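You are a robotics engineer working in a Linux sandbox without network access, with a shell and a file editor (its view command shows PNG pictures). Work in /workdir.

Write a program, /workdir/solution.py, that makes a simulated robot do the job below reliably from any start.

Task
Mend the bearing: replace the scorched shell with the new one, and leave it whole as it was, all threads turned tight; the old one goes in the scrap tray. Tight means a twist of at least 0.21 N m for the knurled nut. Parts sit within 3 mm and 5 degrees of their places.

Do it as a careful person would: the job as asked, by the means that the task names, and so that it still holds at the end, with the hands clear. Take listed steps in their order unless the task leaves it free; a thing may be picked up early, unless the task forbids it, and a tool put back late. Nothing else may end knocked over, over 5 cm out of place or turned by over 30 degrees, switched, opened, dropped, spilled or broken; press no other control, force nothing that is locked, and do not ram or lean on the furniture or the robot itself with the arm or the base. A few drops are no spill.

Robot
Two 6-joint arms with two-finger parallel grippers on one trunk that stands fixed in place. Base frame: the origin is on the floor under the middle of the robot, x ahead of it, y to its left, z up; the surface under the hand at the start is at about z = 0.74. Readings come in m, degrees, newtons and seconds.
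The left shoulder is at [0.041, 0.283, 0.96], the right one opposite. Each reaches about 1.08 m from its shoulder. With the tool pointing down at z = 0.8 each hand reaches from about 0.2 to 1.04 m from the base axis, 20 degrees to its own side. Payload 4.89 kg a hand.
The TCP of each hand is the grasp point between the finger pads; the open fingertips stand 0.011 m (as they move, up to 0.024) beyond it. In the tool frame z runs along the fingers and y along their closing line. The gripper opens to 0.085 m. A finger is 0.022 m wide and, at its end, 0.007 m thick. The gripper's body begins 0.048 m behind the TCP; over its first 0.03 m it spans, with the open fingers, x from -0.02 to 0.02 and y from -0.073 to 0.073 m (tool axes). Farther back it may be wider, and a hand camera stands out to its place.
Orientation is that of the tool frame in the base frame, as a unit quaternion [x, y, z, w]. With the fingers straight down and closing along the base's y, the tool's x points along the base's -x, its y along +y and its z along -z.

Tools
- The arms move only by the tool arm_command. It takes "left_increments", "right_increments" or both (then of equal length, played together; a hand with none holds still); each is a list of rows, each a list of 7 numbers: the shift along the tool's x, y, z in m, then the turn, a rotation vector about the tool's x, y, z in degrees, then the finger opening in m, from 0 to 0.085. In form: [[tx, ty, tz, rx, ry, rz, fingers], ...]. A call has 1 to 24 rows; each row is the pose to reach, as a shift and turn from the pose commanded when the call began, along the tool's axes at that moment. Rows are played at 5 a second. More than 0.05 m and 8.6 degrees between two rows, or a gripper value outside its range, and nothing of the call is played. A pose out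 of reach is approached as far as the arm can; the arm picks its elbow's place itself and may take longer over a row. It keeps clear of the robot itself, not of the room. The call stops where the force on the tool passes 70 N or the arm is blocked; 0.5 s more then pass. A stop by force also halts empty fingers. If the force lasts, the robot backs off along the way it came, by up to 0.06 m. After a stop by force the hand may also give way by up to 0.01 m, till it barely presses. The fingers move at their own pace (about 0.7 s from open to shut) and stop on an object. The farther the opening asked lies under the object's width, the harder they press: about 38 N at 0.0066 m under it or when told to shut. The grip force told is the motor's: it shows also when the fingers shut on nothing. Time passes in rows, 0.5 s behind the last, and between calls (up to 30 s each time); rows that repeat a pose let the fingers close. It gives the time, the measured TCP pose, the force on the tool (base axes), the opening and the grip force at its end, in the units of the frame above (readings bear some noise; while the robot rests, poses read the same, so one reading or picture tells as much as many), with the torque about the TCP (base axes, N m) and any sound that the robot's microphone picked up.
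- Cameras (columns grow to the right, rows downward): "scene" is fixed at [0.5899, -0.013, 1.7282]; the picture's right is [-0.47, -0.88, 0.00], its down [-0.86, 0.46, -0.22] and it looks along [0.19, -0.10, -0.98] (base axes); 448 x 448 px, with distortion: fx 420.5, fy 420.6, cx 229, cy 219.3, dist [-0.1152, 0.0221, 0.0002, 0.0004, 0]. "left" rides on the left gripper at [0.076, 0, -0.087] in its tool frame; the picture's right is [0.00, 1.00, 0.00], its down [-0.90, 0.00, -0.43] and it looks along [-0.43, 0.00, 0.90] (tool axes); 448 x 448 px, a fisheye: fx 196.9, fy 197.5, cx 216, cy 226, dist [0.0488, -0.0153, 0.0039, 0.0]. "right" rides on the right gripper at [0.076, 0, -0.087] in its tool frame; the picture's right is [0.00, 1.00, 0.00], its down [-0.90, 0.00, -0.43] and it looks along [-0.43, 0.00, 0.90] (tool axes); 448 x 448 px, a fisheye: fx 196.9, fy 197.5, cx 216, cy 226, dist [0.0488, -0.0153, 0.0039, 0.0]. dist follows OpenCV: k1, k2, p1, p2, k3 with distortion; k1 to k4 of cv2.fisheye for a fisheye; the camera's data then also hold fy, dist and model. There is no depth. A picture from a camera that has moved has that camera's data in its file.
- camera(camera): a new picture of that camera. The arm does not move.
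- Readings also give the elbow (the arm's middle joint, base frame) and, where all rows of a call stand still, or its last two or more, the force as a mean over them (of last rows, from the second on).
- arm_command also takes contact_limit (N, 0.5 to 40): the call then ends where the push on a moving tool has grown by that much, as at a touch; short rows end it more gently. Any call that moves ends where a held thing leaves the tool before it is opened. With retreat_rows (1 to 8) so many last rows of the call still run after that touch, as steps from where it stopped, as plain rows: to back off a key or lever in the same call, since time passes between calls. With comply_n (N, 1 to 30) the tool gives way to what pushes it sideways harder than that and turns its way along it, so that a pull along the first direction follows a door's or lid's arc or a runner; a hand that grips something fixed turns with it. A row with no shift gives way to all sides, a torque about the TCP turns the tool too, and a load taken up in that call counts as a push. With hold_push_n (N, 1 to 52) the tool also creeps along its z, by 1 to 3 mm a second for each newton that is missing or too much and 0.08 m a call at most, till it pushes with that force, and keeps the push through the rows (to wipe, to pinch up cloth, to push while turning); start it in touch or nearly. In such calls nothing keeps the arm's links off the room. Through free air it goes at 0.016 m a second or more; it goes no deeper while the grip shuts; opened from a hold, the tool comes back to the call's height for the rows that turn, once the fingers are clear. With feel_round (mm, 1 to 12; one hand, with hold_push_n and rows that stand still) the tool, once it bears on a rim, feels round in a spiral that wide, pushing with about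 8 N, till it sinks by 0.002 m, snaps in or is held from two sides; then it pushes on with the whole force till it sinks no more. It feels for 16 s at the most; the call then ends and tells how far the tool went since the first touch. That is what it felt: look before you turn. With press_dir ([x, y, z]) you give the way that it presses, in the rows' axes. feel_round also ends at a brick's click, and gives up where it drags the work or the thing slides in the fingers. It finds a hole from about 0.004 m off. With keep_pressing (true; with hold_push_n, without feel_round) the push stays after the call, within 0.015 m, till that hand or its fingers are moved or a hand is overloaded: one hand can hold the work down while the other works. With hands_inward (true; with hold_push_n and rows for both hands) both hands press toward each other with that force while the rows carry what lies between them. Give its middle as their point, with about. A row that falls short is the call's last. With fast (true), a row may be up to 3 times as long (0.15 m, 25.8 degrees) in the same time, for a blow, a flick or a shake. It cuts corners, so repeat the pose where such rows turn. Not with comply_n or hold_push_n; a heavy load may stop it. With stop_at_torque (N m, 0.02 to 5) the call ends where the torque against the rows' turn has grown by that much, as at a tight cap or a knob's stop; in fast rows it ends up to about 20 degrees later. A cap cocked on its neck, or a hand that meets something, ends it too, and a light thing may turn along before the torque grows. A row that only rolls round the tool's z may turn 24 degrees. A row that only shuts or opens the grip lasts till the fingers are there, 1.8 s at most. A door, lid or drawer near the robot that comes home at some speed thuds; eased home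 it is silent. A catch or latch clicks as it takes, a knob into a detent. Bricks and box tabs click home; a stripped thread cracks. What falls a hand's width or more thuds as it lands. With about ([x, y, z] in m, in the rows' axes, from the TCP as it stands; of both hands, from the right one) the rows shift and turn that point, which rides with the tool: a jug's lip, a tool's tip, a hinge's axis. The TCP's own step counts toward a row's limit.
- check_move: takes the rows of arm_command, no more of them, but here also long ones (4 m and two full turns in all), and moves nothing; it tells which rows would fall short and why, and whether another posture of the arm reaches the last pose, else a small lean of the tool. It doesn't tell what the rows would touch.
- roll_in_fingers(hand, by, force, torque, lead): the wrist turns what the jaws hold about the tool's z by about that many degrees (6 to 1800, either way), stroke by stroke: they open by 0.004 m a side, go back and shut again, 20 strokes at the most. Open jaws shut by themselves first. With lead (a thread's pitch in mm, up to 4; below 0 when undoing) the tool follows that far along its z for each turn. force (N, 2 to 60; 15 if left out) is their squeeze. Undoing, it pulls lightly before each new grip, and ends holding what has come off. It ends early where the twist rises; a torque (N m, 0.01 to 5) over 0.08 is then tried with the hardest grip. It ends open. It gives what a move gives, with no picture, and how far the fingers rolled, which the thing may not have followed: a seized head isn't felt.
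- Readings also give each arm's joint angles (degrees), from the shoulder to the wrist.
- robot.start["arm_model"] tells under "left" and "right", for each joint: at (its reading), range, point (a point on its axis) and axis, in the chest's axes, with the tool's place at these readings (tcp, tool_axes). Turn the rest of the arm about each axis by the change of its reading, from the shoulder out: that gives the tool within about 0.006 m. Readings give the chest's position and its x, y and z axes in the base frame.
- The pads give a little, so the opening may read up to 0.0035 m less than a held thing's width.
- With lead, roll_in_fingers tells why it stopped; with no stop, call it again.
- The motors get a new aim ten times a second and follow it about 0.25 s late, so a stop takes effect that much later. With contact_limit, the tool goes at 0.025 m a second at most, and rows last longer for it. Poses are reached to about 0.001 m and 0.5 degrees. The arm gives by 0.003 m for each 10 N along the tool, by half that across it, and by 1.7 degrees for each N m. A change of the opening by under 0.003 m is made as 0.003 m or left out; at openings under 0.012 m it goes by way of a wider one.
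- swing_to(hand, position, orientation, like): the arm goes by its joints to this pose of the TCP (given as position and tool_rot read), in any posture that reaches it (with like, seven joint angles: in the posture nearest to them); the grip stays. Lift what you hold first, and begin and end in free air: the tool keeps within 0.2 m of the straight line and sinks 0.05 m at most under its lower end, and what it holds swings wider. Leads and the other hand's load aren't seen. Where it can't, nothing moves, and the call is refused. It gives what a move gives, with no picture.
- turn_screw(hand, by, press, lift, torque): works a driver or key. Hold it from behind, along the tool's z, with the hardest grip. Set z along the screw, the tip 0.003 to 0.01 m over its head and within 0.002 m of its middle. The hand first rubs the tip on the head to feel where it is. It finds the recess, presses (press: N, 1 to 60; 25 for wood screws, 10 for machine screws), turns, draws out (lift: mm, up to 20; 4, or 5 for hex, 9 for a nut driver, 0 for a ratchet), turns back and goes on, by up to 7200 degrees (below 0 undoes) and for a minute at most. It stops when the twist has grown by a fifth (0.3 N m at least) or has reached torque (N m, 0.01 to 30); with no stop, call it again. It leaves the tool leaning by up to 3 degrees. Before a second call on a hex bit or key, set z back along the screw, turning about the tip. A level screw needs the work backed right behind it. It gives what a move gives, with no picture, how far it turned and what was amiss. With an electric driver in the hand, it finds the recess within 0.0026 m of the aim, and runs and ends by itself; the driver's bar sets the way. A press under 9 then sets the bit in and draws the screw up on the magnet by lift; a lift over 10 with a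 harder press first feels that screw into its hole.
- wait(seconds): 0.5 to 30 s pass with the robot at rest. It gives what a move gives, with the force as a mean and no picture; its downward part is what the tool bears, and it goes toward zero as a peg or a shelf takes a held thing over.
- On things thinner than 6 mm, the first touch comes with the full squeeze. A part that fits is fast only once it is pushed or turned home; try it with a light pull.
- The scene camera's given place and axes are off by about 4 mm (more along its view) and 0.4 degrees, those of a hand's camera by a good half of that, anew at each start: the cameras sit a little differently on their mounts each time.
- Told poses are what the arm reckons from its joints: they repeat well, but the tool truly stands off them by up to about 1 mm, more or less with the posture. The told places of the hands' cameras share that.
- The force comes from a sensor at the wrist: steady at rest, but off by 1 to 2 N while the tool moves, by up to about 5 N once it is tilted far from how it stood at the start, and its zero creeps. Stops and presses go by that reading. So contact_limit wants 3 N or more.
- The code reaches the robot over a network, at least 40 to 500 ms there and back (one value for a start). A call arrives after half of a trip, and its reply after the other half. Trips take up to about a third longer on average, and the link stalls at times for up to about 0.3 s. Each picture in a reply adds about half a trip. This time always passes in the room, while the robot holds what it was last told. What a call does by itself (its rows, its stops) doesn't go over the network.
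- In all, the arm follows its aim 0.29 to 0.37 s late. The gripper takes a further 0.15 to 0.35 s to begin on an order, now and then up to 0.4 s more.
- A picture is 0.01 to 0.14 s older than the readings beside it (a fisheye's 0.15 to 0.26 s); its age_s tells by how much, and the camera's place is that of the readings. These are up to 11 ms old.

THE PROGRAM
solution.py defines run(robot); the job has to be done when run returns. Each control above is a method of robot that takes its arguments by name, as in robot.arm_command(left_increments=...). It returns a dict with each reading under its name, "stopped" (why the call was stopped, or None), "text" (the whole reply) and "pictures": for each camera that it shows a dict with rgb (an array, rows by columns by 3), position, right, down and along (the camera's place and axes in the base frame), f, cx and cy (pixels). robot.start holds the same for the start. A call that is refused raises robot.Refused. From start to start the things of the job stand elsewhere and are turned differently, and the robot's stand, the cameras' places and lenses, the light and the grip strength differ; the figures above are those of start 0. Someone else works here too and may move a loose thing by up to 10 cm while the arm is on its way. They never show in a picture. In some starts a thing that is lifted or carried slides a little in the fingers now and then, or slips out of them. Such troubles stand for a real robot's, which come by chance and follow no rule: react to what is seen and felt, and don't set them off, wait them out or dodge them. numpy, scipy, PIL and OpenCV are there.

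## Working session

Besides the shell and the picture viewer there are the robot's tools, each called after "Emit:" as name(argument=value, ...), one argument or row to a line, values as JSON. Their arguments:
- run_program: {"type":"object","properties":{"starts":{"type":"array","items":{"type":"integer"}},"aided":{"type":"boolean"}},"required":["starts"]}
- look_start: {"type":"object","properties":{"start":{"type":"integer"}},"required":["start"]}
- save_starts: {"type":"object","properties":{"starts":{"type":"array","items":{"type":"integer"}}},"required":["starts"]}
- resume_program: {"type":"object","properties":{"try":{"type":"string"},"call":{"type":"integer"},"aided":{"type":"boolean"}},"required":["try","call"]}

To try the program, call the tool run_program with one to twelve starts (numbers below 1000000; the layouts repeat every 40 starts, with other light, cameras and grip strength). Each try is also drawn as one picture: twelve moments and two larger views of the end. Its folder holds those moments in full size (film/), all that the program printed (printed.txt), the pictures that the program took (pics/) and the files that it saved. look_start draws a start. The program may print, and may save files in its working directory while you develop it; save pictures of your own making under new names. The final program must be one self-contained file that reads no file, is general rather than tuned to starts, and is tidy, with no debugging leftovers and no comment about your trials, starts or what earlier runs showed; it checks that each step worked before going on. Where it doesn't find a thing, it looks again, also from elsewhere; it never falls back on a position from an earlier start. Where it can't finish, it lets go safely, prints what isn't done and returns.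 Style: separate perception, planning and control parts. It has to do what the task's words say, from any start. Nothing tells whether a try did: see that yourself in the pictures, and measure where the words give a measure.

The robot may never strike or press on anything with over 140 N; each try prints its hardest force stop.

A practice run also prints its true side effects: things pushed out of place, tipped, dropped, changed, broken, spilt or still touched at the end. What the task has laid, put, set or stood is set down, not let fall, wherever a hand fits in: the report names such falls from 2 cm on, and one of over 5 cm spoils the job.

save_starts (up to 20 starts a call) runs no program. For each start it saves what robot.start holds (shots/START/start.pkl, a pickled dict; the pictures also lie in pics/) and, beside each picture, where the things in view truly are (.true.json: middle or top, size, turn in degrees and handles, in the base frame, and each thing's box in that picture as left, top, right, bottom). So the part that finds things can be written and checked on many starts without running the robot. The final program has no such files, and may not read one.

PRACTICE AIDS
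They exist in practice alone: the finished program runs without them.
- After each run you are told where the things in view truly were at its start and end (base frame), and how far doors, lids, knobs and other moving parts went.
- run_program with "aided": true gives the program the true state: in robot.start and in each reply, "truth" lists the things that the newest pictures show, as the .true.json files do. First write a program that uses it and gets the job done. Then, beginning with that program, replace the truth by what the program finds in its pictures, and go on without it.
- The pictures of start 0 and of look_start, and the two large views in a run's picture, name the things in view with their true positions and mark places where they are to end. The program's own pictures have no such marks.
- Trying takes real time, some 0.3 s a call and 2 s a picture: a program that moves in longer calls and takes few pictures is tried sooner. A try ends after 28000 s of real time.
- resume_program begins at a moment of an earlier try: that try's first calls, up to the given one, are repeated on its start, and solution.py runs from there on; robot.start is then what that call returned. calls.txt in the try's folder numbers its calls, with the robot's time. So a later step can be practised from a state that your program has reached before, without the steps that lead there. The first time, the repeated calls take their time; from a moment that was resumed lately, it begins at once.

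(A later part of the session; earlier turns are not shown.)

View /workdir/view/a.png

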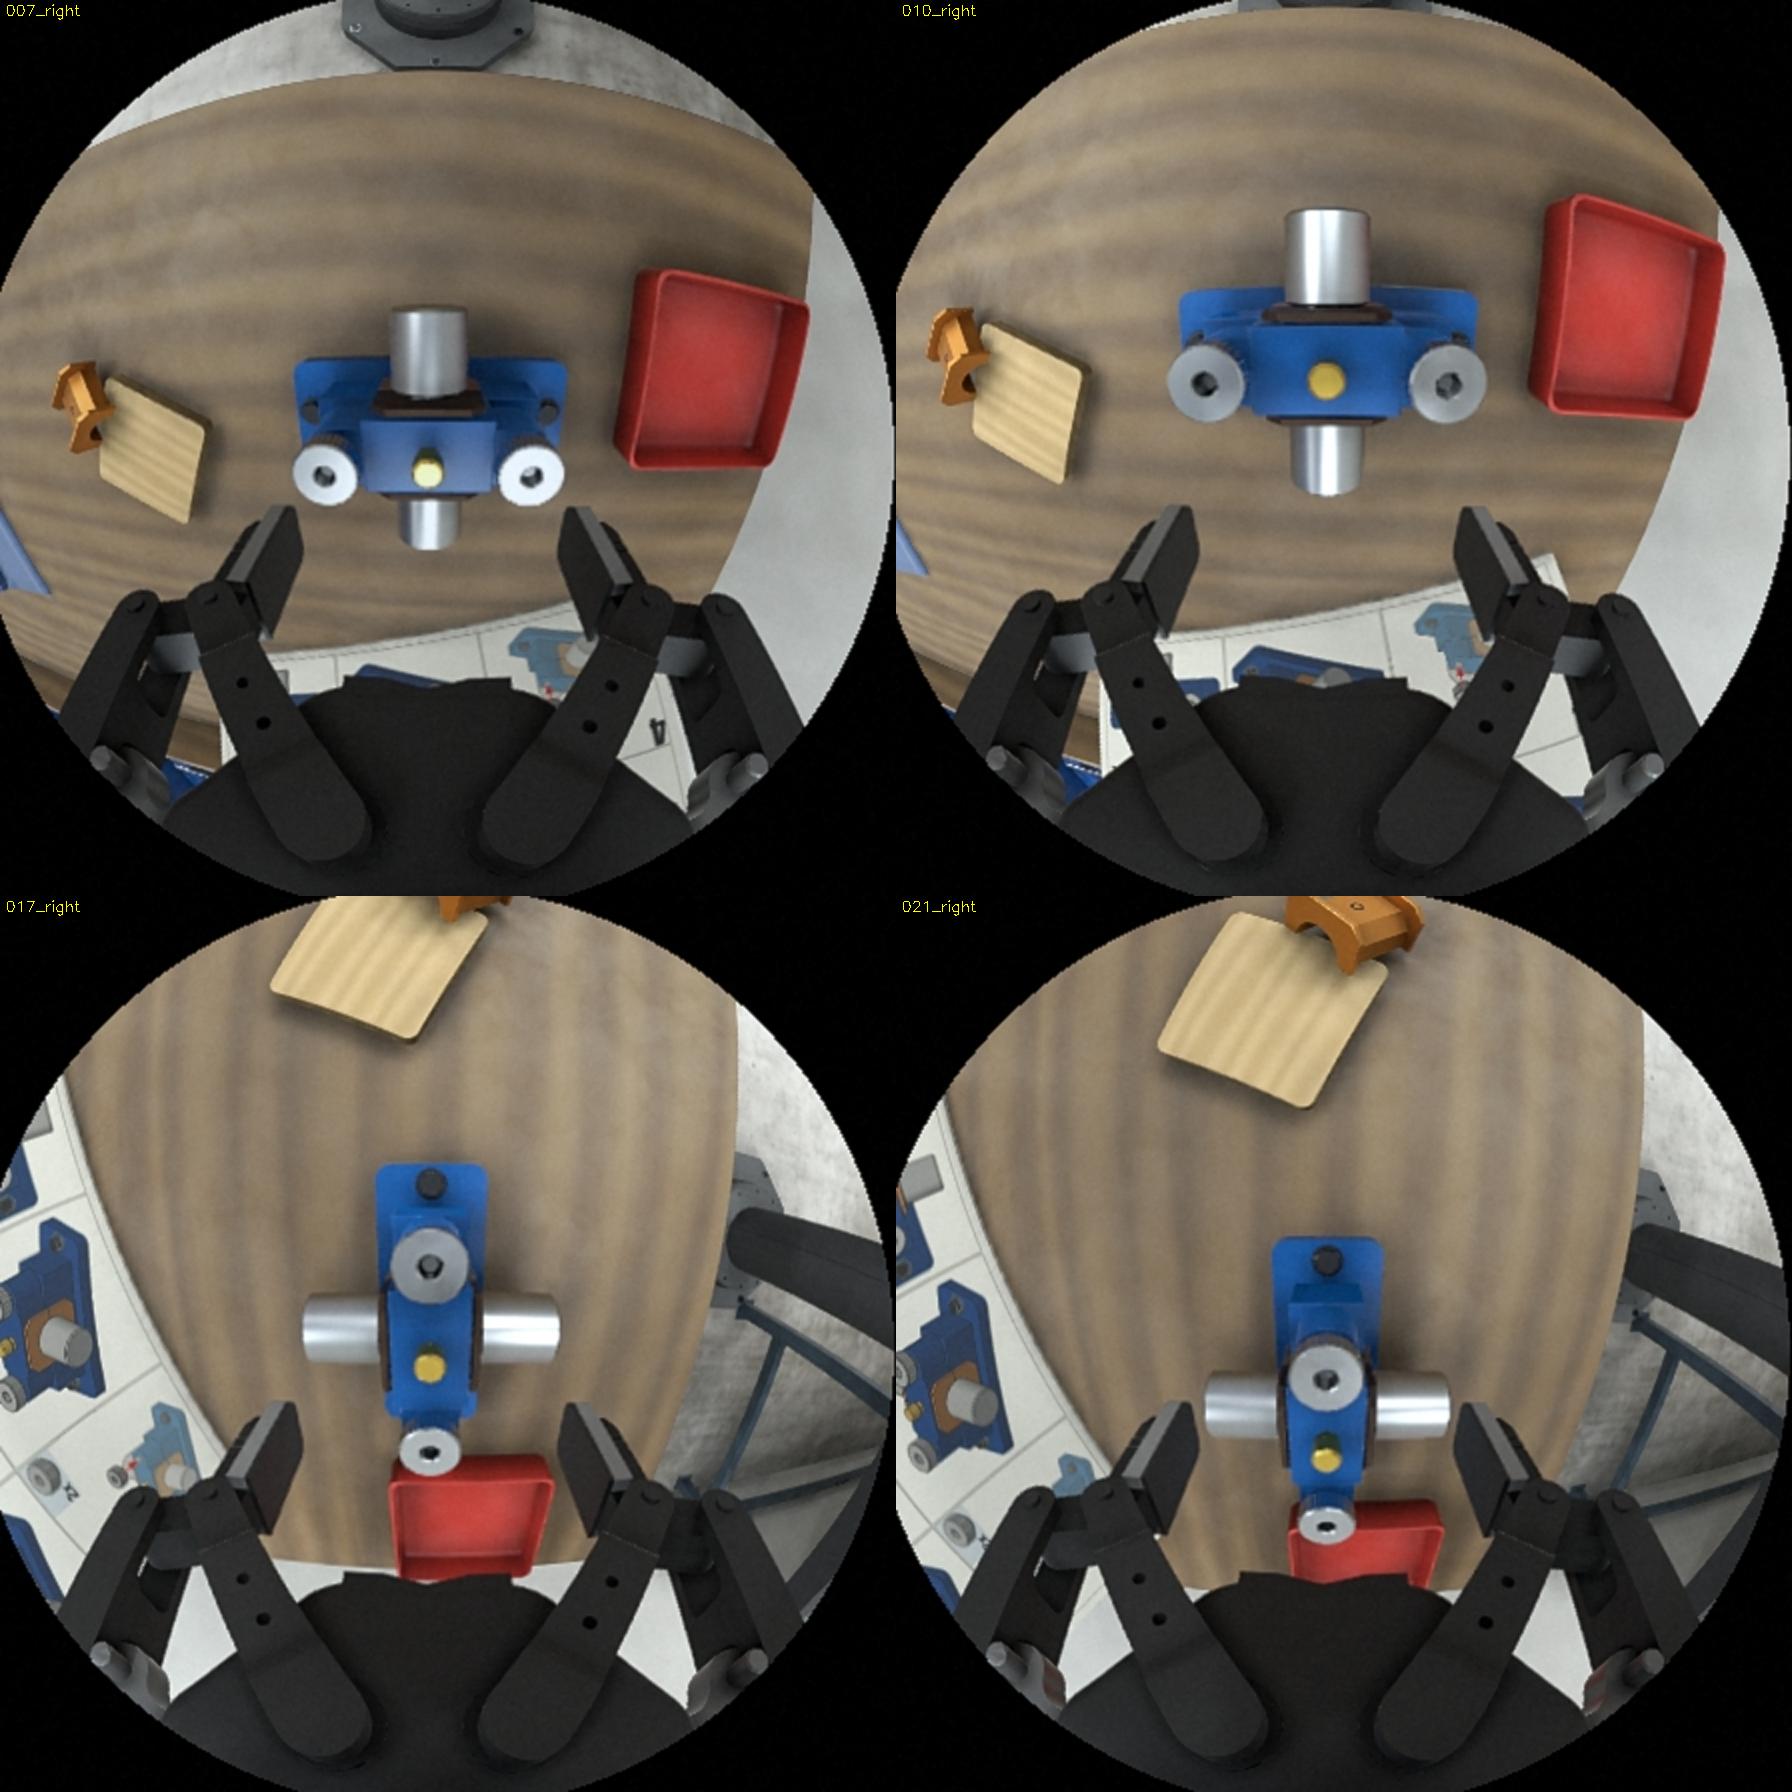

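View /workdir/view/b.png

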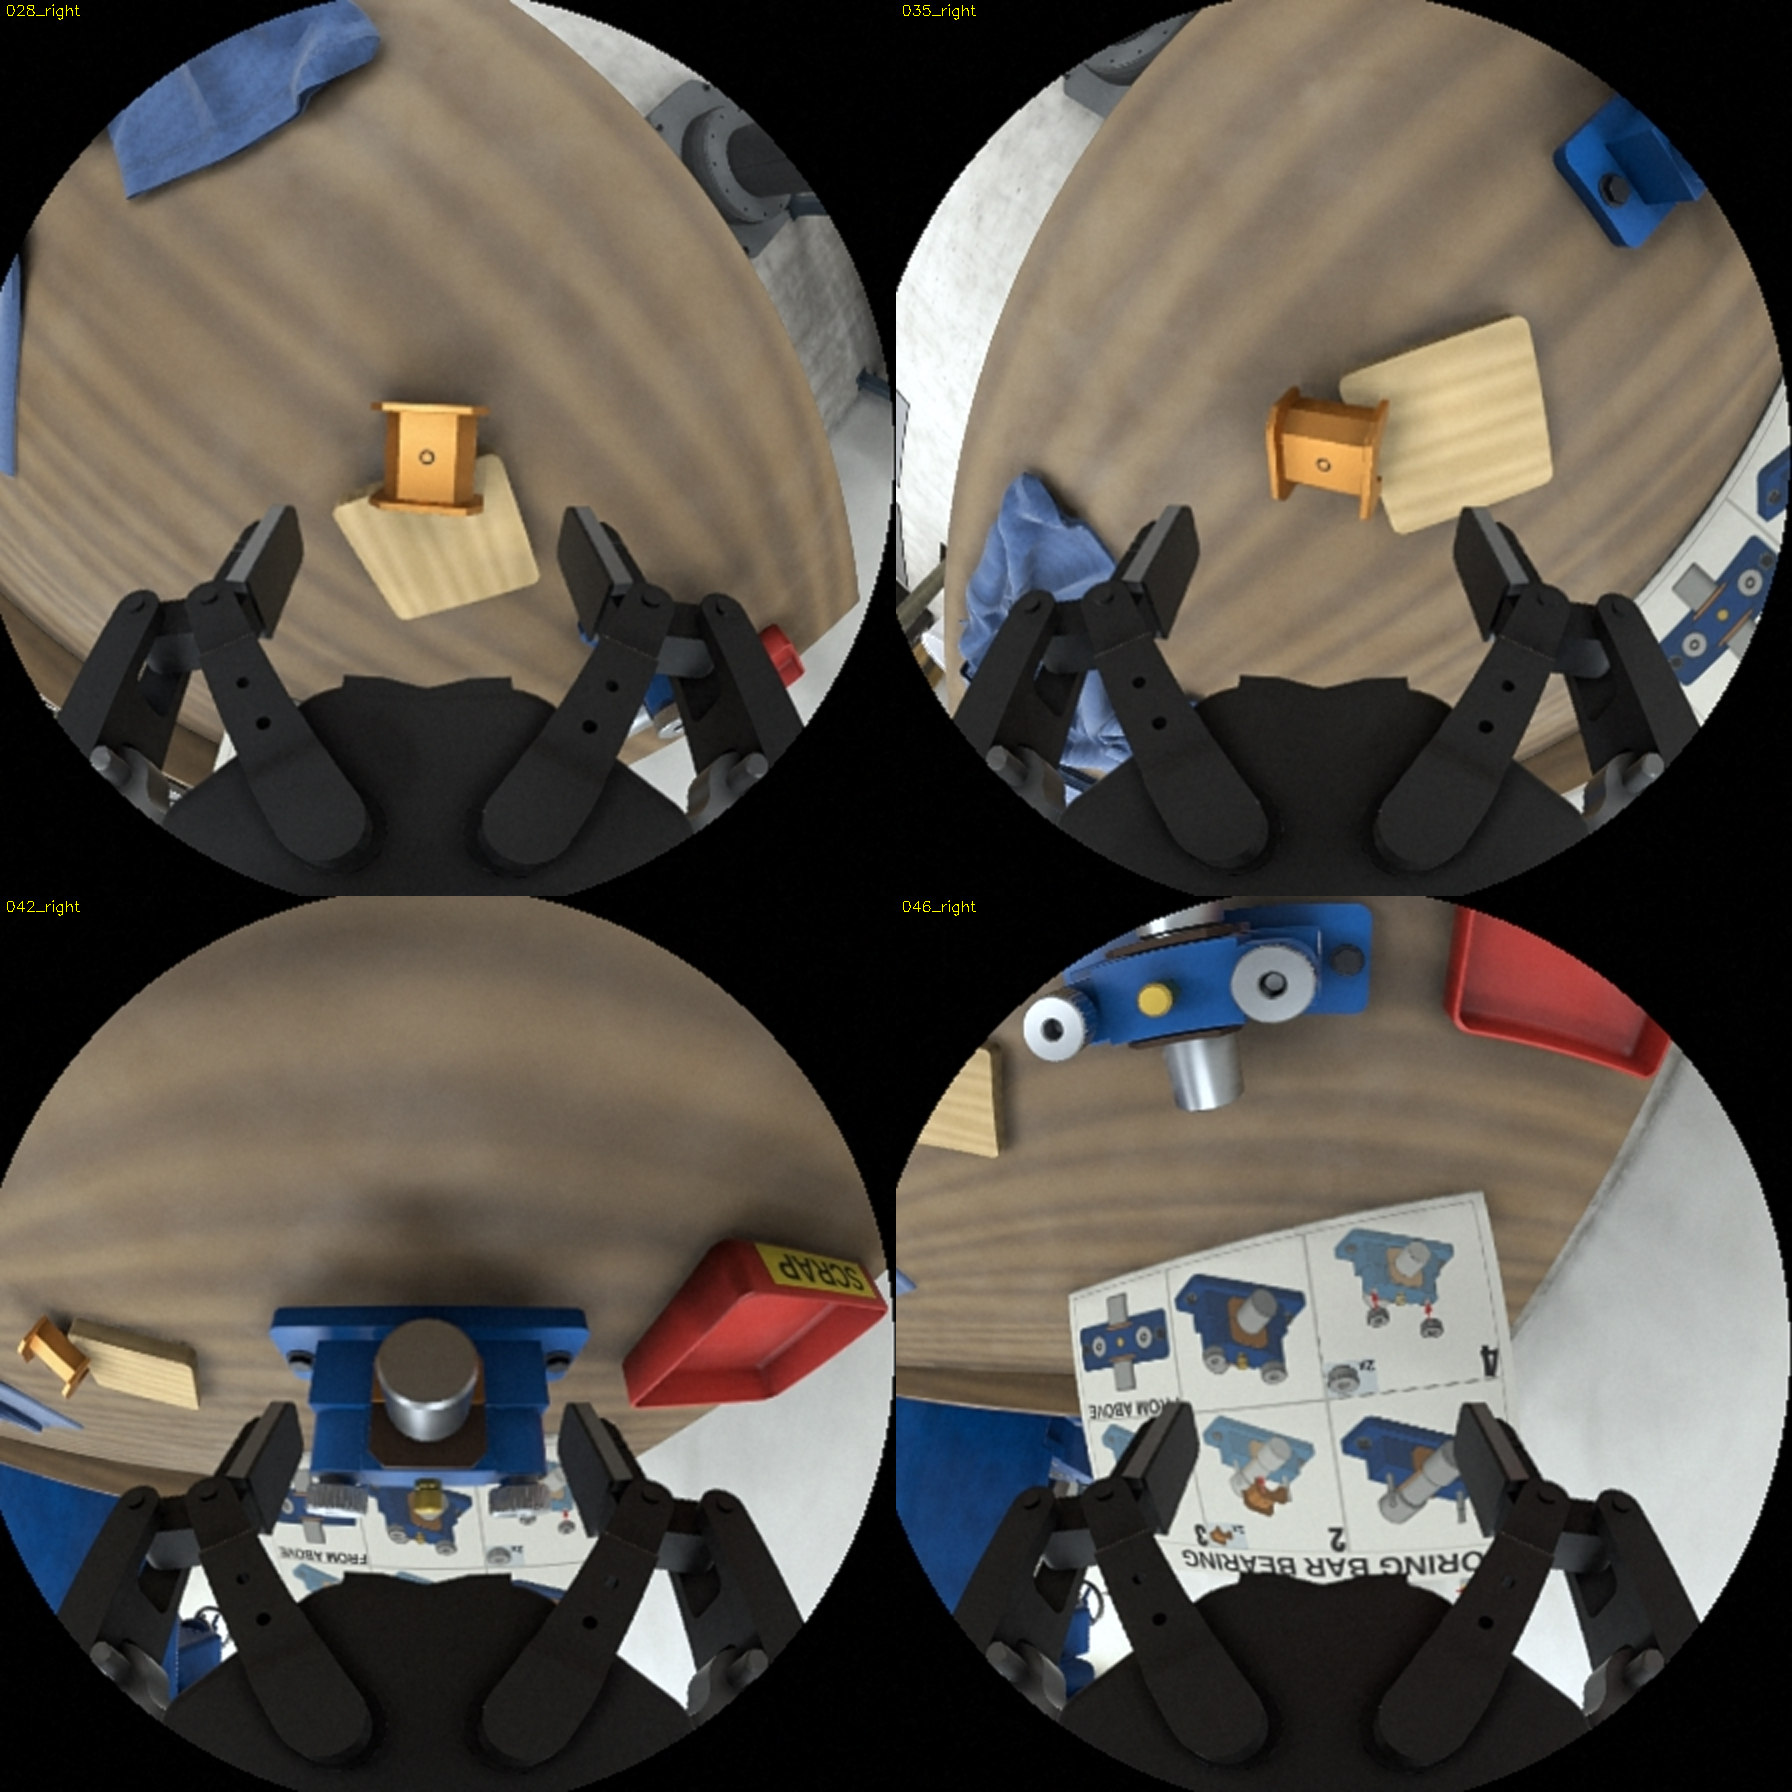

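View /workdir/runs/003_start0/film.png

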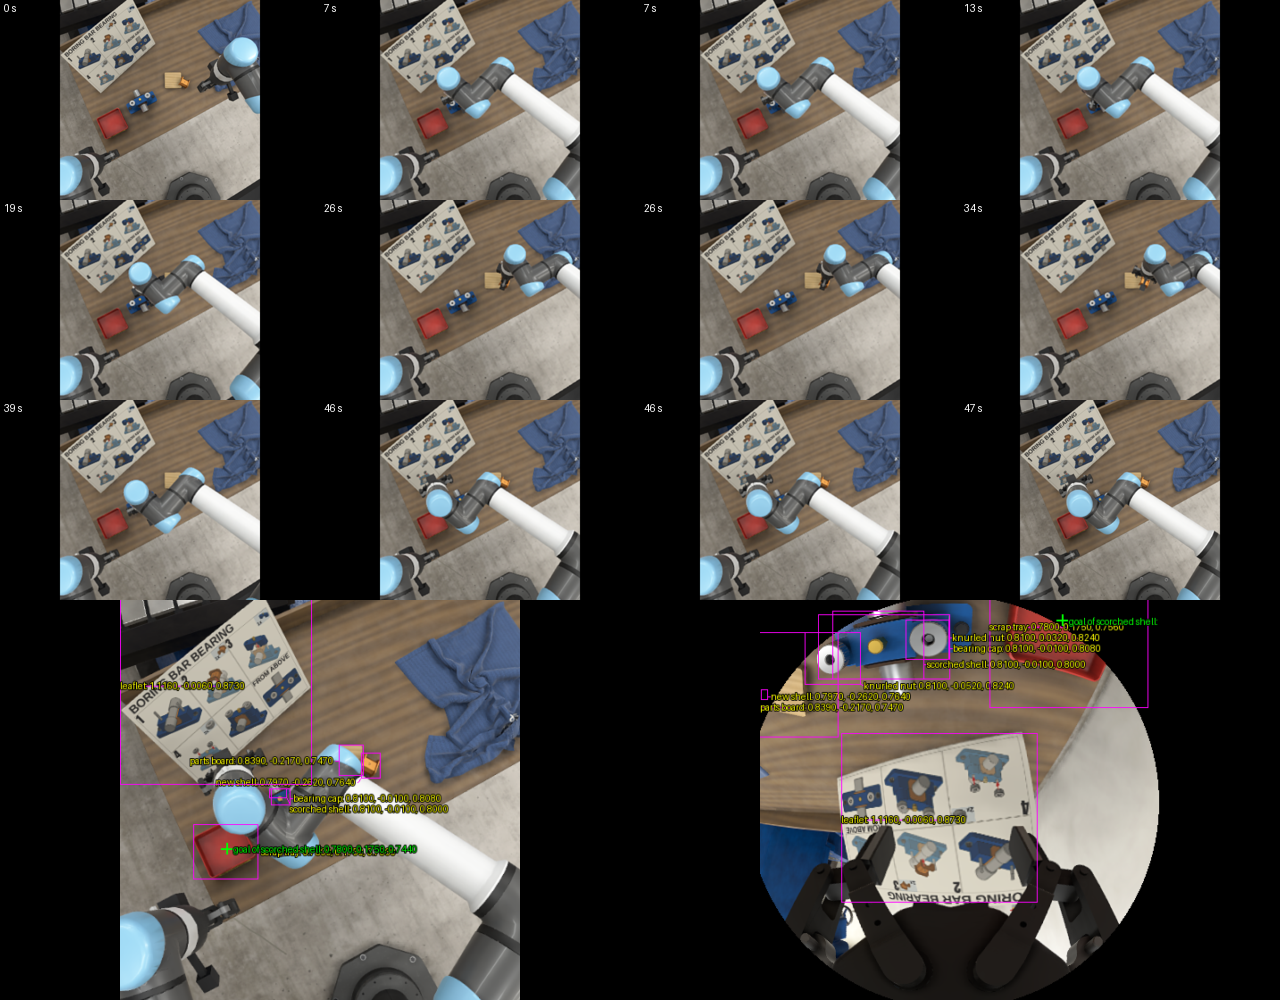

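```bash
cd /workdir; grep -E "^right_position|^right_tool_rot" runs/003_start0/printed.txt | paste - - | head -20
cat > dev/xlib.py <<'E'
import numpy as np, pickle, time
from scipy.spatial.transform import Rotation as Rot
D=Rot.from_quat([0,1,0,0])
Z=lambda a:Rot.from_euler('z',a,degrees=True)
class X:
    def __init__(s,robot,h='right'):
        s.r=robot; s.h=h; s.st=dict(robot.start); s.w=0.085; s.log=[]
    def pose(s):
        return np.array(s.st[s.h+'_position']), Rot.from_quat(s.st[s.h+'_tool_rot'])
    def up(s,r,tag=''):
        s.st.update(r); h=s.h
        extra={k:v for k,v in r.items() if not (k.startswith('left_') or k.startswith('right_') or k.startswith('chest') or k in('text','truth','pictures','time','stopped') or 'joints allow' in k)}
        print(tag,r.get('time'),r.get(h+'_position'),r.get(h+'_tool_rot'),'F',r.get(h+'_wrist_force'),'M',r.get(h+'_moment'),'w',r.get(h+'_width'),r.get(h+'_grip_force'),r['stopped'],extra)
        return r
    def go(s,p,R=None,w=None,step=0.04,hold=1,**kw):
        p0,R0=s.pose()
        if R is None: R=R0
        if w is not None: s.w=w
        d=R0.inv().apply(np.array(p)-p0); rv=np.degrees((R0.inv()*R).as_rotvec())
        n=min(int(max(np.linalg.norm(d)/step,np.linalg.norm(rv)/8))+1,24-hold)
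        rows=[list(d*(i+1)/n)+list(rv*(i+1)/n)+[s.w] for i in range(n)]
        rows+=[rows[-1]]*hold
        return s.up(s.r.arm_command(**{s.h+'_increments':rows},**kw),'go')
    def rel(s,d,**kw):
        return s.go(s.pose()[0]+np.array(d),**kw)
    def grip(s,w):
        s.w=w
        return s.up(s.r.arm_command(**{s.h+'_increments':[[0]*6+[w]]*2}),'grip')
    def wait(s,t=0.5): return s.up(s.r.wait(seconds=t),'wait')
    def pic(s,tag='',cam=None):
        r=s.r.camera(camera=cam or s.h); 
        s.log.append(dict(tag=tag,pic=r['pictures'][cam or s.h],truth=r.get('truth'),st={k:v for k,v in s.st.items() if k not in('pictures','truth')}))
        pickle.dump(s.log,open('log.pkl','wb'))
        return r
    def truth(s,r,name=None):
        t=r['truth']; 
        if isinstance(t,dict): t=t.get('things',t)
        for x in t:
            if name is None or x['name']==name: print('   T',{k:v for k,v in x.items() if k!='box'})
    def roll(s,**kw):
        return s.up(s.r.roll_in_fingers(hand=s.h,**kw),'roll')
E
cat > dev/e1.py <<'E'
def run(robot):
    x=X(robot)
    print(robot.start['truth'])
    x.go([0.70,-0.12,0.85],D)
    for w in [0.085,0.06,0.045,0.035,0.028,0.0]:
        x.go([0.70,-0.12,0.775],D,w=w); x.wait(); x.pic('w%.3f'%w)
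        x.go([0.70,-0.12,0.745],D,contact_limit=4,step=0.002); x.wait()
        x.rel([0,0,0.015])
    x.go([0.70,-0.12,0.9],D,w=0.045)
    x.go([0.81,-0.052,0.9],D); x.wait(); x.pic('above')
    x.go([0.81,-0.052,0.847],D,step=0.01); x.wait(); x.pic('at')
    x.grip(0.02); r=x.pic('gripped'); x.truth(r,'knurled nut')
    for i in range(6):
        r=x.roll(by=-720,lead=-1.25,force=20,torque=0.6); print(r['text'])
        r=x.pic('rolled'); x.truth(r,'knurled nut')
        if x.st['right_grip_force']>5: break
E
cat dev/xlib.py dev/e1.py > solution.py
```

```text
right_position: [0.8103, -0.0117, 0.9502]	right_tool_rot: [0.0, 1.0, 0.0, 0.0]
right_position: [0.8094, -0.0089, 0.8796]	right_tool_rot: [0.0, 1.0, 0.0, 0.0]
right_position: [0.8499, -0.0099, 0.87]	right_tool_rot: [0.0, 1.0, 0.0, -0.001]
right_position: [0.8104, -0.0092, 0.8801]	right_tool_rot: [-0.383, 0.924, 0.0, 0.0]
right_position: [0.8099, -0.0104, 0.8802]	right_tool_rot: [0.708, -0.707, -0.001, 0.001]
right_position: [0.81, -0.0502, 0.8699]	right_tool_rot: [-0.707, 0.707, 0.001, 0.0]
right_position: [0.797, -0.2614, 0.8604]	right_tool_rot: [0.708, -0.706, 0.002, -0.002]
right_position: [0.7968, -0.2616, 0.8301]	right_tool_rot: [-0.349, 0.937, 0.0, -0.001]
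right_position: [0.7977, -0.2624, 0.8298]	right_tool_rot: [0.002, 1.0, 0.002, 0.002]
right_position: [0.7966, -0.2624, 0.8299]	right_tool_rot: [0.414, 0.91, -0.001, -0.001]
right_position: [0.7498, -0.0105, 0.8999]	right_tool_rot: [0.002, 1.0, 0.0, -0.001]
right_position: [0.7407, -0.009, 0.82]	right_tool_rot: [-0.001, 0.954, 0.0, 0.301]
right_position: [0.8999, 0.0497, 0.9503]	right_tool_rot: [-0.001, 0.954, -0.001, 0.299]
```

Emit:
run_program(
  starts=[0],
  aided=true,
)

```text
start 0: the program ran to its end; ended at 432 s after 58 calls; force stops 0; side effects: bar nut is still touched; picture: runs/004_start0/film.png
truly, at the start (base frame, m): new shell middle [0.797, -0.262, 0.764], turned 131.0 degrees; bearing cap middle [0.81, -0.01, 0.808], turned -90.0 degrees; knurled nut middle [0.81, 0.032, 0.824], turned -90.0 degrees; knurled nut middle [0.81, -0.052, 0.824], turned -90.0 degrees; scorched shell middle [0.81, -0.01, 0.8], turned -90.0 degrees; scrap tray top [0.78, 0.175, 0.744], turned -90.0 degrees; parts board middle [0.839, -0.217, 0.747], turned -117.0 degrees; scrap tray middle [0.78, 0.175, 0.756], turned -90.0 degrees
truly, at the end (base frame, m): new shell middle [0.797, -0.262, 0.764], turned 131.0 degrees; bearing cap middle [0.81, -0.01, 0.808], turned -90.0 degrees; knurled nut middle [0.81, 0.032, 0.824], turned -90.0 degrees; knurled nut middle [0.81, -0.052, 0.832], turned 78.0 degrees; scorched shell middle [0.81, -0.01, 0.8], turned -90.0 degrees; scrap tray top [0.78, 0.175, 0.744], turned -90.0 degrees; parts board middle [0.839, -0.217, 0.747], turned -117.0 degrees; scrap tray middle [0.78, 0.175, 0.756], turned -90.0 degrees; leaflet middle [1.116, -0.006, 0.873], turned -73.0 degrees
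-0.5, -0.1, 0.5] M [0.03, -0.05, 0.01] w 0.0419 0.0 None {'fingers rolled': -720.0, 'strokes': 6}
time: 413.8
left_position: [0.6183, 0.2076, 1.0495]
left_tool_rot: [0.0, 1.0, 0.0, 0.0]
left_wrist_force: [-0.3, 0.4, 0.1]
left_mean force: [-0.2, 0.61, 0.03]
left_moment: [-0.05, -0.03, -0.01]
left_width: 0.0851
left_grip_force: 0.0
left_joint angles: [7.9, 13.4, 0.0, 88.6, 102.1, 90.0, 7.9]
left_elbow: [0.1569, 0.4, 1.373]
right_position: [0.8108, -0.0525, 0.8608]
right_tool_rot: [0.051, 0.999, 0.006, -0.002]
right_wrist_force: [-0.5, -0.1, 0.5]
right_mean force: [-0.55, -0.09, 0.61]
right_moment: [0.03, -0.05, 0.01]
right_width: 0.0419
right_grip_force: 0.0
right_joint angles: [16.6, 54.5, 0.0, 50.8, 105.4, 89.2, 22.4]
right_elbow: [0.3901, -0.3139, 1.2071]
chest position: [-0.0002, 0.0001, 0.96]
chest axes: [[1.0, 0.0, 0.0], [0.0, 1.0, 0.0], [0.0, 0.0, 1.0]]
fingers rolled: -720.0
strokes: 6
   T {'name': 'knurled nut', 'centre': [0.81, 0.032, 0.824], 'size': [0.028, 0.028, 0.017], 'yaw': -90.0, 'tilt': 0, 'foot_top_z': [0.816, 0.833]}
   T {'name': 'knurled nut', 'centre': [0.81, -0.052, 0.832], 'size': [0.028, 0.028, 0.017], 'yaw': 85.0, 'tilt': 0, 'foot_top_z': [0.824, 0.841]}
roll 432.0 [0.8111, -0.0533, 0.8642] [-0.026, 1.0, 0.007, 0.0] F [-0.2, -0.2, 0.4] M [0.04, 0.01, 0.01] w 0.0 30.5 the grip shut on nothing {'fingers rolled': -9.0, 'strokes': 1}
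time: 432.0
left_position: [0.6183, 0.2075, 1.0495]
left_tool_rot: [0.0, 1.0, 0.0, 0.0]
left_wrist_force: [-0.4, 0.3, -0.1]
left_mean force: [-0.35, 0.37, 0.07]
left_moment: [-0.06, -0.06, 0.0]
left_width: 0.0851
left_grip_force: 0.1
left_joint angles: [7.9, 13.4, 0.0, 88.6, 102.1, 90.0, 7.9]
left_elbow: [0.1569, 0.4, 1.373]
right_position: [0.8111, -0.0533, 0.8642]
right_tool_rot: [-0.026, 1.0, 0.007, 0.0]
right_wrist_force: [-0.2, -0.2, 0.4]
right_mean force: [-0.1, 0.09, 1.5]
right_moment: [0.04, 0.01, 0.01]
right_width: 0.0
right_grip_force: 30.5
right_joint angles: [16.6, 54.3, 0.0, 50.8, 105.2, 89.2, 13.5]
right_elbow: [0.3891, -0.3148, 1.2079]
chest position: [-0.0002, 0.0001, 0.96]
chest axes: [[1.0, 0.0, 0.0], [0.0, 1.0, 0.0], [0.0, 0.0, 1.0]]
fingers rolled: -9.0
strokes: 1
stopped: the grip shut on nothing
   T {'name': 'knurled nut', 'centre': [0.81, 0.032, 0.824], 'size': [0.028, 0.028, 0.017], 'yaw': -90.0, 'tilt': 0, 'foot_top_z': [0.816, 0.833]}
   T {'name': 'knurled nut', 'centre': [0.81, -0.052, 0.832], 'size': [0.028, 0.028, 0.017], 'yaw': 78.0, 'tilt': 0, 'foot_top_z': [0.823, 0.84]}
```

```bash
cd /workdir; grep -vE "^(left_|right_|chest|time|fingers|strokes)" runs/004_start0/printed.txt | cut -c1-230 | tail -n +2; ls runs/004_start0/pics/*png
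```

```text
go 2.3 [0.6998, -0.1201, 0.8498] [0.0, 1.0, -0.001, 0.0] F [-0.4, -0.2, 0.0] M [0.02, -0.05, 0.01] w 0.0851 0.0 None {}
go 3.7 [0.6999, -0.1202, 0.775] [0.0, 1.0, -0.001, 0.0] F [-0.1, -0.4, 0.2] M [0.07, 0.02, 0.01] w 0.0851 0.0 None {}
wait 4.9 [0.6998, -0.1202, 0.7749] [0.0, 1.0, 0.0, 0.0] F [-0.2, -0.3, 0.3] M [0.05, 0.01, 0.02] w 0.0851 0.0 None {}
go 9.0 [0.7006, -0.1199, 0.7506] [0.0, 1.0, 0.0, 0.0] F [-0.4, 0.2, 0.8] M [0.0, -0.03, 0.01] w 0.0851 0.3 stopped in row 15 (right hand): the force on the tool changed by as much as was asked; the commanded pose now lies on the r
wait 10.1 [0.7006, -0.1199, 0.7506] [0.0, 1.0, 0.0, 0.0] F [-0.5, 0.2, 0.5] M [-0.01, -0.05, 0.01] w 0.0851 0.5 None {}
go 11.3 [0.7001, -0.12, 0.766] [0.0, 1.0, 0.0, 0.0] F [-0.4, 0.1, 0.2] M [-0.02, -0.04, 0.0] w 0.0851 0.0 None {}
go 12.5 [0.7, -0.1201, 0.774] [0.0, 1.0, 0.0, 0.0] F [-0.3, 0.1, 0.1] M [-0.01, -0.01, 0.0] w 0.0604 0.0 None {}
wait 13.7 [0.7, -0.1201, 0.774] [0.0, 1.0, 0.0, 0.0] F [-0.3, 0.1, 0.0] M [-0.02, -0.02, 0.0] w 0.0604 0.0 None {}
go 16.8 [0.7004, -0.1201, 0.7589] [0.0, 1.0, 0.0, 0.0] F [-0.1, 0.3, 1.3] M [-0.03, 0.05, 0.01] w 0.0604 0.1 stopped in row 10 (right hand): the force on the tool changed by as much as was asked; the commanded pose now lies on the
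wait 18.0 [0.7004, -0.1201, 0.7589] [0.0, 1.0, 0.0, 0.0] F [0.3, 0.4, 0.7] M [-0.03, 0.08, 0.03] w 0.0604 0.1 None {}
go 19.2 [0.7001, -0.1199, 0.7734] [0.0, 1.0, 0.0, 0.0] F [-0.3, 0.3, -0.2] M [-0.02, -0.01, 0.02] w 0.0604 0.1 None {}
go 21.0 [0.7, -0.12, 0.7752] [0.0, 1.0, 0.0, 0.0] F [-0.9, 0.3, 0.1] M [-0.04, -0.1, 0.02] w 0.0452 0.0 None {}
wait 22.2 [0.7, -0.12, 0.7752] [0.0, 1.0, 0.0, 0.0] F [-0.5, 0.2, 0.1] M [-0.03, -0.04, 0.02] w 0.0452 0.1 None {}
go 25.1 [0.7003, -0.12, 0.7617] [0.0, 1.0, 0.0, 0.0] F [-0.5, 0.1, 1.0] M [-0.01, -0.02, 0.02] w 0.0452 0.0 stopped in row 9 (right hand): the force on the tool changed by as much as was asked; the commanded pose now lies on the r
wait 26.3 [0.7003, -0.1199, 0.7617] [0.0, 1.0, 0.0, 0.0] F [-0.4, 0.2, 0.1] M [-0.02, -0.03, 0.02] w 0.0452 0.0 None {}
go 27.5 [0.7001, -0.1201, 0.7758] [0.0, 1.0, 0.0, 0.0] F [-0.4, 0.3, 0.0] M [-0.03, -0.03, -0.01] w 0.0452 0.1 None {}
go 29.1 [0.7001, -0.1201, 0.7759] [0.0, 1.0, 0.0, 0.0] F [-0.6, 0.4, 0.0] M [-0.05, -0.06, -0.01] w 0.0353 0.0 None {}
wait 30.3 [0.7001, -0.1201, 0.7759] [0.0, 1.0, 0.0, 0.0] F [-0.7, 0.6, 0.1] M [-0.08, -0.07, -0.01] w 0.0353 0.0 None {}
go 33.2 [0.7002, -0.1199, 0.7631] [0.0, 1.0, 0.0, 0.0] F [-0.6, 0.3, 1.1] M [-0.03, -0.05, 0.04] w 0.0353 0.0 stopped in row 10 (right hand): the force on the tool changed by as much as was asked; the commanded pose now lies on th
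wait 34.4 [0.7003, -0.1199, 0.7631] [0.0, 1.0, 0.0, 0.0] F [-0.5, 0.0, 0.7] M [0.02, -0.05, 0.03] w 0.0353 0.0 None {}
go 35.6 [0.6995, -0.1197, 0.7778] [0.0, 1.0, 0.0, 0.0] F [-0.5, 0.0, 0.1] M [0.0, -0.05, -0.01] w 0.0353 0.1 None {}
go 37.4 [0.7004, -0.1199, 0.7755] [0.0, 1.0, 0.0, 0.0] F [-0.6, -0.1, 0.4] M [0.01, -0.07, 0.0] w 0.0284 0.1 None {}
wait 38.6 [0.7004, -0.1199, 0.7754] [0.0, 1.0, 0.0, 0.0] F [-0.5, 0.1, 0.3] M [-0.02, -0.06, 0.0] w 0.0284 0.1 None {}
go 41.2 [0.7008, -0.1201, 0.7634] [0.0, 1.0, 0.0, 0.0] F [-0.8, -0.1, 1.0] M [0.02, -0.08, 0.03] w 0.0284 0.1 stopped in row 8 (right hand): the force on the tool changed by as much as was asked; the commanded pose now lies on the
wait 42.4 [0.7009, -0.1201, 0.7634] [0.0, 1.0, 0.0, 0.0] F [-0.8, -0.2, 0.4] M [0.02, -0.09, 0.03] w 0.0284 0.0 None {}
go 43.6 [0.7003, -0.12, 0.7782] [0.0, 1.0, 0.0, 0.0] F [0.0, 0.4, 0.2] M [-0.04, 0.01, 0.0] w 0.0284 0.1 None {}
go 44.8 [0.7003, -0.1199, 0.7751] [0.0, 1.0, 0.0, 0.0] F [-0.4, -0.1, 0.0] M [0.01, -0.04, 0.02] w 0.0 27.8 None {}
wait 46.0 [0.7003, -0.1199, 0.7752] [0.0, 1.0, 0.0, 0.0] F [-0.4, 0.1, 0.1] M [-0.01, -0.04, 0.03] w 0.0 28.2 None {}
go 48.6 [0.6997, -0.1201, 0.7638] [0.0, 1.0, -0.001, 0.0] F [-0.6, 0.3, 1.1] M [-0.02, -0.04, 0.02] w 0.0 28.2 stopped in row 8 (right hand): the force on the tool changed by as much as was asked; the commanded pose now lies on th
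wait 49.8 [0.6997, -0.1201, 0.7638] [0.0, 1.0, 0.0, 0.0] F [-0.3, 0.0, 0.5] M [-0.01, -0.02, 0.02] w 0.0 28.6 None {}
go 51.0 [0.6997, -0.1201, 0.7782] [0.0, 1.0, 0.0, 0.0] F [-0.7, -0.3, 0.1] M [0.05, -0.09, -0.01] w 0.0 28.3 None {}
go 52.9 [0.7001, -0.1203, 0.9005] [0.0, 1.0, 0.0, 0.001] F [-0.4, 0.1, 0.0] M [-0.01, -0.04, -0.01] w 0.0449 0.1 None {}
go 54.7 [0.81, -0.0517, 0.8994] [0.0, 1.0, -0.001, 0.0] F [-0.2, 0.0, -0.2] M [0.0, -0.02, 0.02] w 0.0449 0.0 None {}
wait 55.9 [0.81, -0.0518, 0.8998] [0.0, 1.0, 0.0, 0.001] F [-0.1, 0.1, 0.0] M [-0.03, 0.0, 0.02] w 0.0449 0.1 None {}
go 58.4 [0.8099, -0.0524, 0.8471] [0.0, 1.0, 0.002, -0.003] F [-0.4, 0.1, 0.0] M [0.0, -0.03, 0.02] w 0.0449 0.1 None {}
wait 59.5 [0.81, -0.0524, 0.8473] [0.0, 1.0, 0.002, -0.003] F [-0.2, 0.3, 0.1] M [-0.04, 0.0, 0.02] w 0.0449 0.2 None {}
grip 62.3 [0.81, -0.0522, 0.8473] [0.0, 1.0, 0.003, -0.003] F [-0.3, 0.2, 0.2] M [-0.01, -0.03, 0.02] w 0.0281 37.0 None {}
   T {'name': 'knurled nut', 'centre': [0.81, 0.032, 0.824], 'size': [0.028, 0.028, 0.017], 'yaw': -90.0, 'tilt': 0, 'foot_top_z': [0.816, 0.833]}
   T {'name': 'knurled nut', 'centre': [0.81, -0.052, 0.824], 'size': [0.028, 0.028, 0.017], 'yaw': -90.0, 'tilt': 0, 'foot_top_z': [0.816, 0.833]}
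roll 128.6 [0.81, -0.0523, 0.85] [0.001, 1.0, 0.007, -0.006] F [-0.5, -0.1, 0.3] M [0.01, -0.05, 0.0] w 0.0419 0.1 None {'fingers rolled': -720.0, 'strokes': 6}
   T {'name': 'knurled nut', 'centre': [0.81, 0.032, 0.824], 'size': [0.028, 0.028, 0.017], 'yaw': -90.0, 'tilt': 0, 'foot_top_z': [0.816, 0.833]}
   T {'name': 'knurled nut', 'centre': [0.81, -0.052, 0.827], 'size': [0.028, 0.028, 0.017], 'yaw': -89.0, 'tilt': 0, 'foot_top_z': [0.818, 0.835]}
roll 197.4 [0.8104, -0.0523, 0.8523] [0.002, 1.0, 0.004, -0.004] F [-0.3, 0.3, 0.6] M [-0.04, -0.02, 0.0] w 0.0419 0.1 None {'fingers rolled': -720.0, 'strokes': 6}
   T {'name': 'knurled nut', 'centre': [0.81, 0.032, 0.824], 'size': [0.028, 0.028, 0.017], 'yaw': -90.0, 'tilt': 0, 'foot_top_z': [0.816, 0.833]}
   T {'name': 'knurled nut', 'centre': [0.81, -0.052, 0.829], 'size': [0.028, 0.028, 0.017], 'yaw': -89.0, 'tilt': 0, 'foot_top_z': [0.821, 0.838]}
roll 266.4 [0.8107, -0.0524, 0.8564] [-0.001, 1.0, 0.01, -0.003] F [-0.2, 0.2, 0.3] M [-0.02, 0.0, 0.0] w 0.0419 0.1 None {'fingers rolled': -720.0, 'strokes': 6}
   T {'name': 'knurled nut', 'centre': [0.81, 0.032, 0.824], 'size': [0.028, 0.028, 0.017], 'yaw': -90.0, 'tilt': 0, 'foot_top_z': [0.816, 0.833]}
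   T {'name': 'knurled nut', 'centre': [0.81, -0.052, 0.832], 'size': [0.028, 0.028, 0.017], 'yaw': -88.0, 'tilt': 0, 'foot_top_z': [0.823, 0.84]}
roll 340.8 [0.811, -0.0524, 0.8588] [0.022, 1.0, 0.01, -0.001] F [-0.4, -0.2, 0.1] M [0.04, -0.02, 0.0] w 0.0419 0.1 None {'fingers rolled': -720.0, 'strokes': 6}
   T {'name': 'knurled nut', 'centre': [0.81, 0.032, 0.824], 'size': [0.028, 0.028, 0.017], 'yaw': -90.0, 'tilt': 0, 'foot_top_z': [0.816, 0.833]}
   T {'name': 'knurled nut', 'centre': [0.81, -0.052, 0.832], 'size': [0.028, 0.028, 0.017], 'yaw': 85.0, 'tilt': 0, 'foot_top_z': [0.824, 0.841]}
roll 413.8 [0.8108, -0.0525, 0.8608] [0.051, 0.999, 0.006, -0.002] F [-0.5, -0.1, 0.5] M [0.03, -0.05, 0.01] w 0.0419 0.0 None {'fingers rolled': -720.0, 'strokes': 6}
   T {'name': 'knurled nut', 'centre': [0.81, 0.032, 0.824], 'size': [0.028, 0.028, 0.017], 'yaw': -90.0, 'tilt': 0, 'foot_top_z': [0.816, 0.833]}
   T {'name': 'knurled nut', 'centre': [0.81, -0.052, 0.832], 'size': [0.028, 0.028, 0.017], 'yaw': 85.0, 'tilt': 0, 'foot_top_z': [0.824, 0.841]}
roll 432.0 [0.8111, -0.0533, 0.8642] [-0.026, 1.0, 0.007, 0.0] F [-0.2, -0.2, 0.4] M [0.04, 0.01, 0.01] w 0.0 30.5 the grip shut on nothing {'fingers rolled': -9.0, 'strokes': 1}
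stopped: the grip shut on nothing
   T {'name': 'knurled nut', 'centre': [0.81, 0.032, 0.824], 'size': [0.028, 0.028, 0.017], 'yaw': -90.0, 'tilt': 0, 'foot_top_z': [0.816, 0.833]}
   T {'name': 'knurled nut', 'centre': [0.81, -0.052, 0.832], 'size': [0.028, 0.028, 0.017], 'yaw': 78.0, 'tilt': 0, 'foot_top_z': [0.823, 0.84]}
runs/004_start0/pics/000_left.png
runs/004_start0/pics/000_right.png
runs/004_start0/pics/000_scene.png
runs/004_start0/pics/004_right.png
runs/004_start0/pics/012_right.png
runs/004_start0/pics/020_right.png
runs/004_start0/pics/027_right.png
runs/004_start0/pics/035_right.png
runs/004_start0/pics/042_right.png
runs/004_start0/pics/051_right.png
runs/004_start0/pics/054_right.png
runs/004_start0/pics/057_right.png
runs/004_start0/pics/060_right.png
runs/004_start0/pics/063_right.png
runs/004_start0/pics/066_right.png
runs/004_start0/pics/069_right.png
runs/004_start0/pics/072_right.png
runs/004_start0/pics/074_right.png
```

```bash
cd /workdir; cat > dev/m3.py <<'E'
import sys, cv2, numpy as np, glob
out=sys.argv[1]; cols=int(sys.argv[2]); sc=float(sys.argv[3]); x0,y0,x1,y1=map(int,sys.argv[4].split(',')); fs=sys.argv[5:]
ims=[]
for f in fs:
    im=cv2.imread(f)[y0:y1,x0:x1]; im=cv2.resize(im,None,fx=sc,fy=sc,interpolation=cv2.INTER_CUBIC)
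    cv2.putText(im,f.split('/')[-1][:-4],(5,15),0,0.5,(0,255,255),1); ims.append(im)
while len(ims)%cols: ims.append(np.zeros_like(ims[0]))
cv2.imwrite(out,np.vstack([np.hstack(ims[i:i+cols]) for i in range(0,len(ims),cols)]))
E
P=runs/004_start0/pics; python3 dev/m3.py view/a.png 3 3 140,190,300,330 $P/054_right.png $P/057_right.png $P/063_right.png $P/066_right.png $P/069_right.png $P/072_right.png; grep -m1 "stopped in row" runs/004_start0/printed.txt; ls -la --time-style=full-iso runs/004_start0 solution.py
```

```text
go 9.0 [0.7006, -0.1199, 0.7506] [0.0, 1.0, 0.0, 0.0] F [-0.4, 0.2, 0.8] M [0.0, -0.03, 0.01] w 0.0851 0.3 stopped in row 15 (right hand): the force on the tool changed by as much as was asked; the commanded pose now lies on the row's line, as far along as the tool got {'stopped in row 15 (right hand)': "the force on the tool changed by as much as was asked; the commanded pose now lies on the row's line, as far along as the tool got"}
-rw-r--r-- 1 agent agent 2883 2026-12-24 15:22:56.614748688 +0000 solution.py

runs/004_start0:
total 9972
drwxr-xr-x 4 agent agent    4096 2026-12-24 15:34:49.322716681 +0000 .
drwxr-xr-x 4 agent agent    4096 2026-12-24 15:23:28.738747245 +0000 ..
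-rw-r--r-- 1 agent agent    1125 1970-01-01 00:00:00.000000000 +0000 calls.txt
drwxr-xr-x 2 agent agent    4096 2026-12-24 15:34:49.310716682 +0000 film
-rw-r--r-- 1 agent agent 1083834 1970-01-01 00:00:00.000000000 +0000 film.png
-rw-r--r-- 1 agent agent 9084816 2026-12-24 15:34:08.234718526 +0000 log.pkl
drwxr-xr-x 2 agent agent    4096 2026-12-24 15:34:08.219411476 +0000 pics
-rw-r--r-- 1 agent agent   15275 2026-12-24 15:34:08.234718526 +0000 printed.txt
-rw-r--r-- 1 agent agent    2883 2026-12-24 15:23:28.742864662 +0000 solution.py
```

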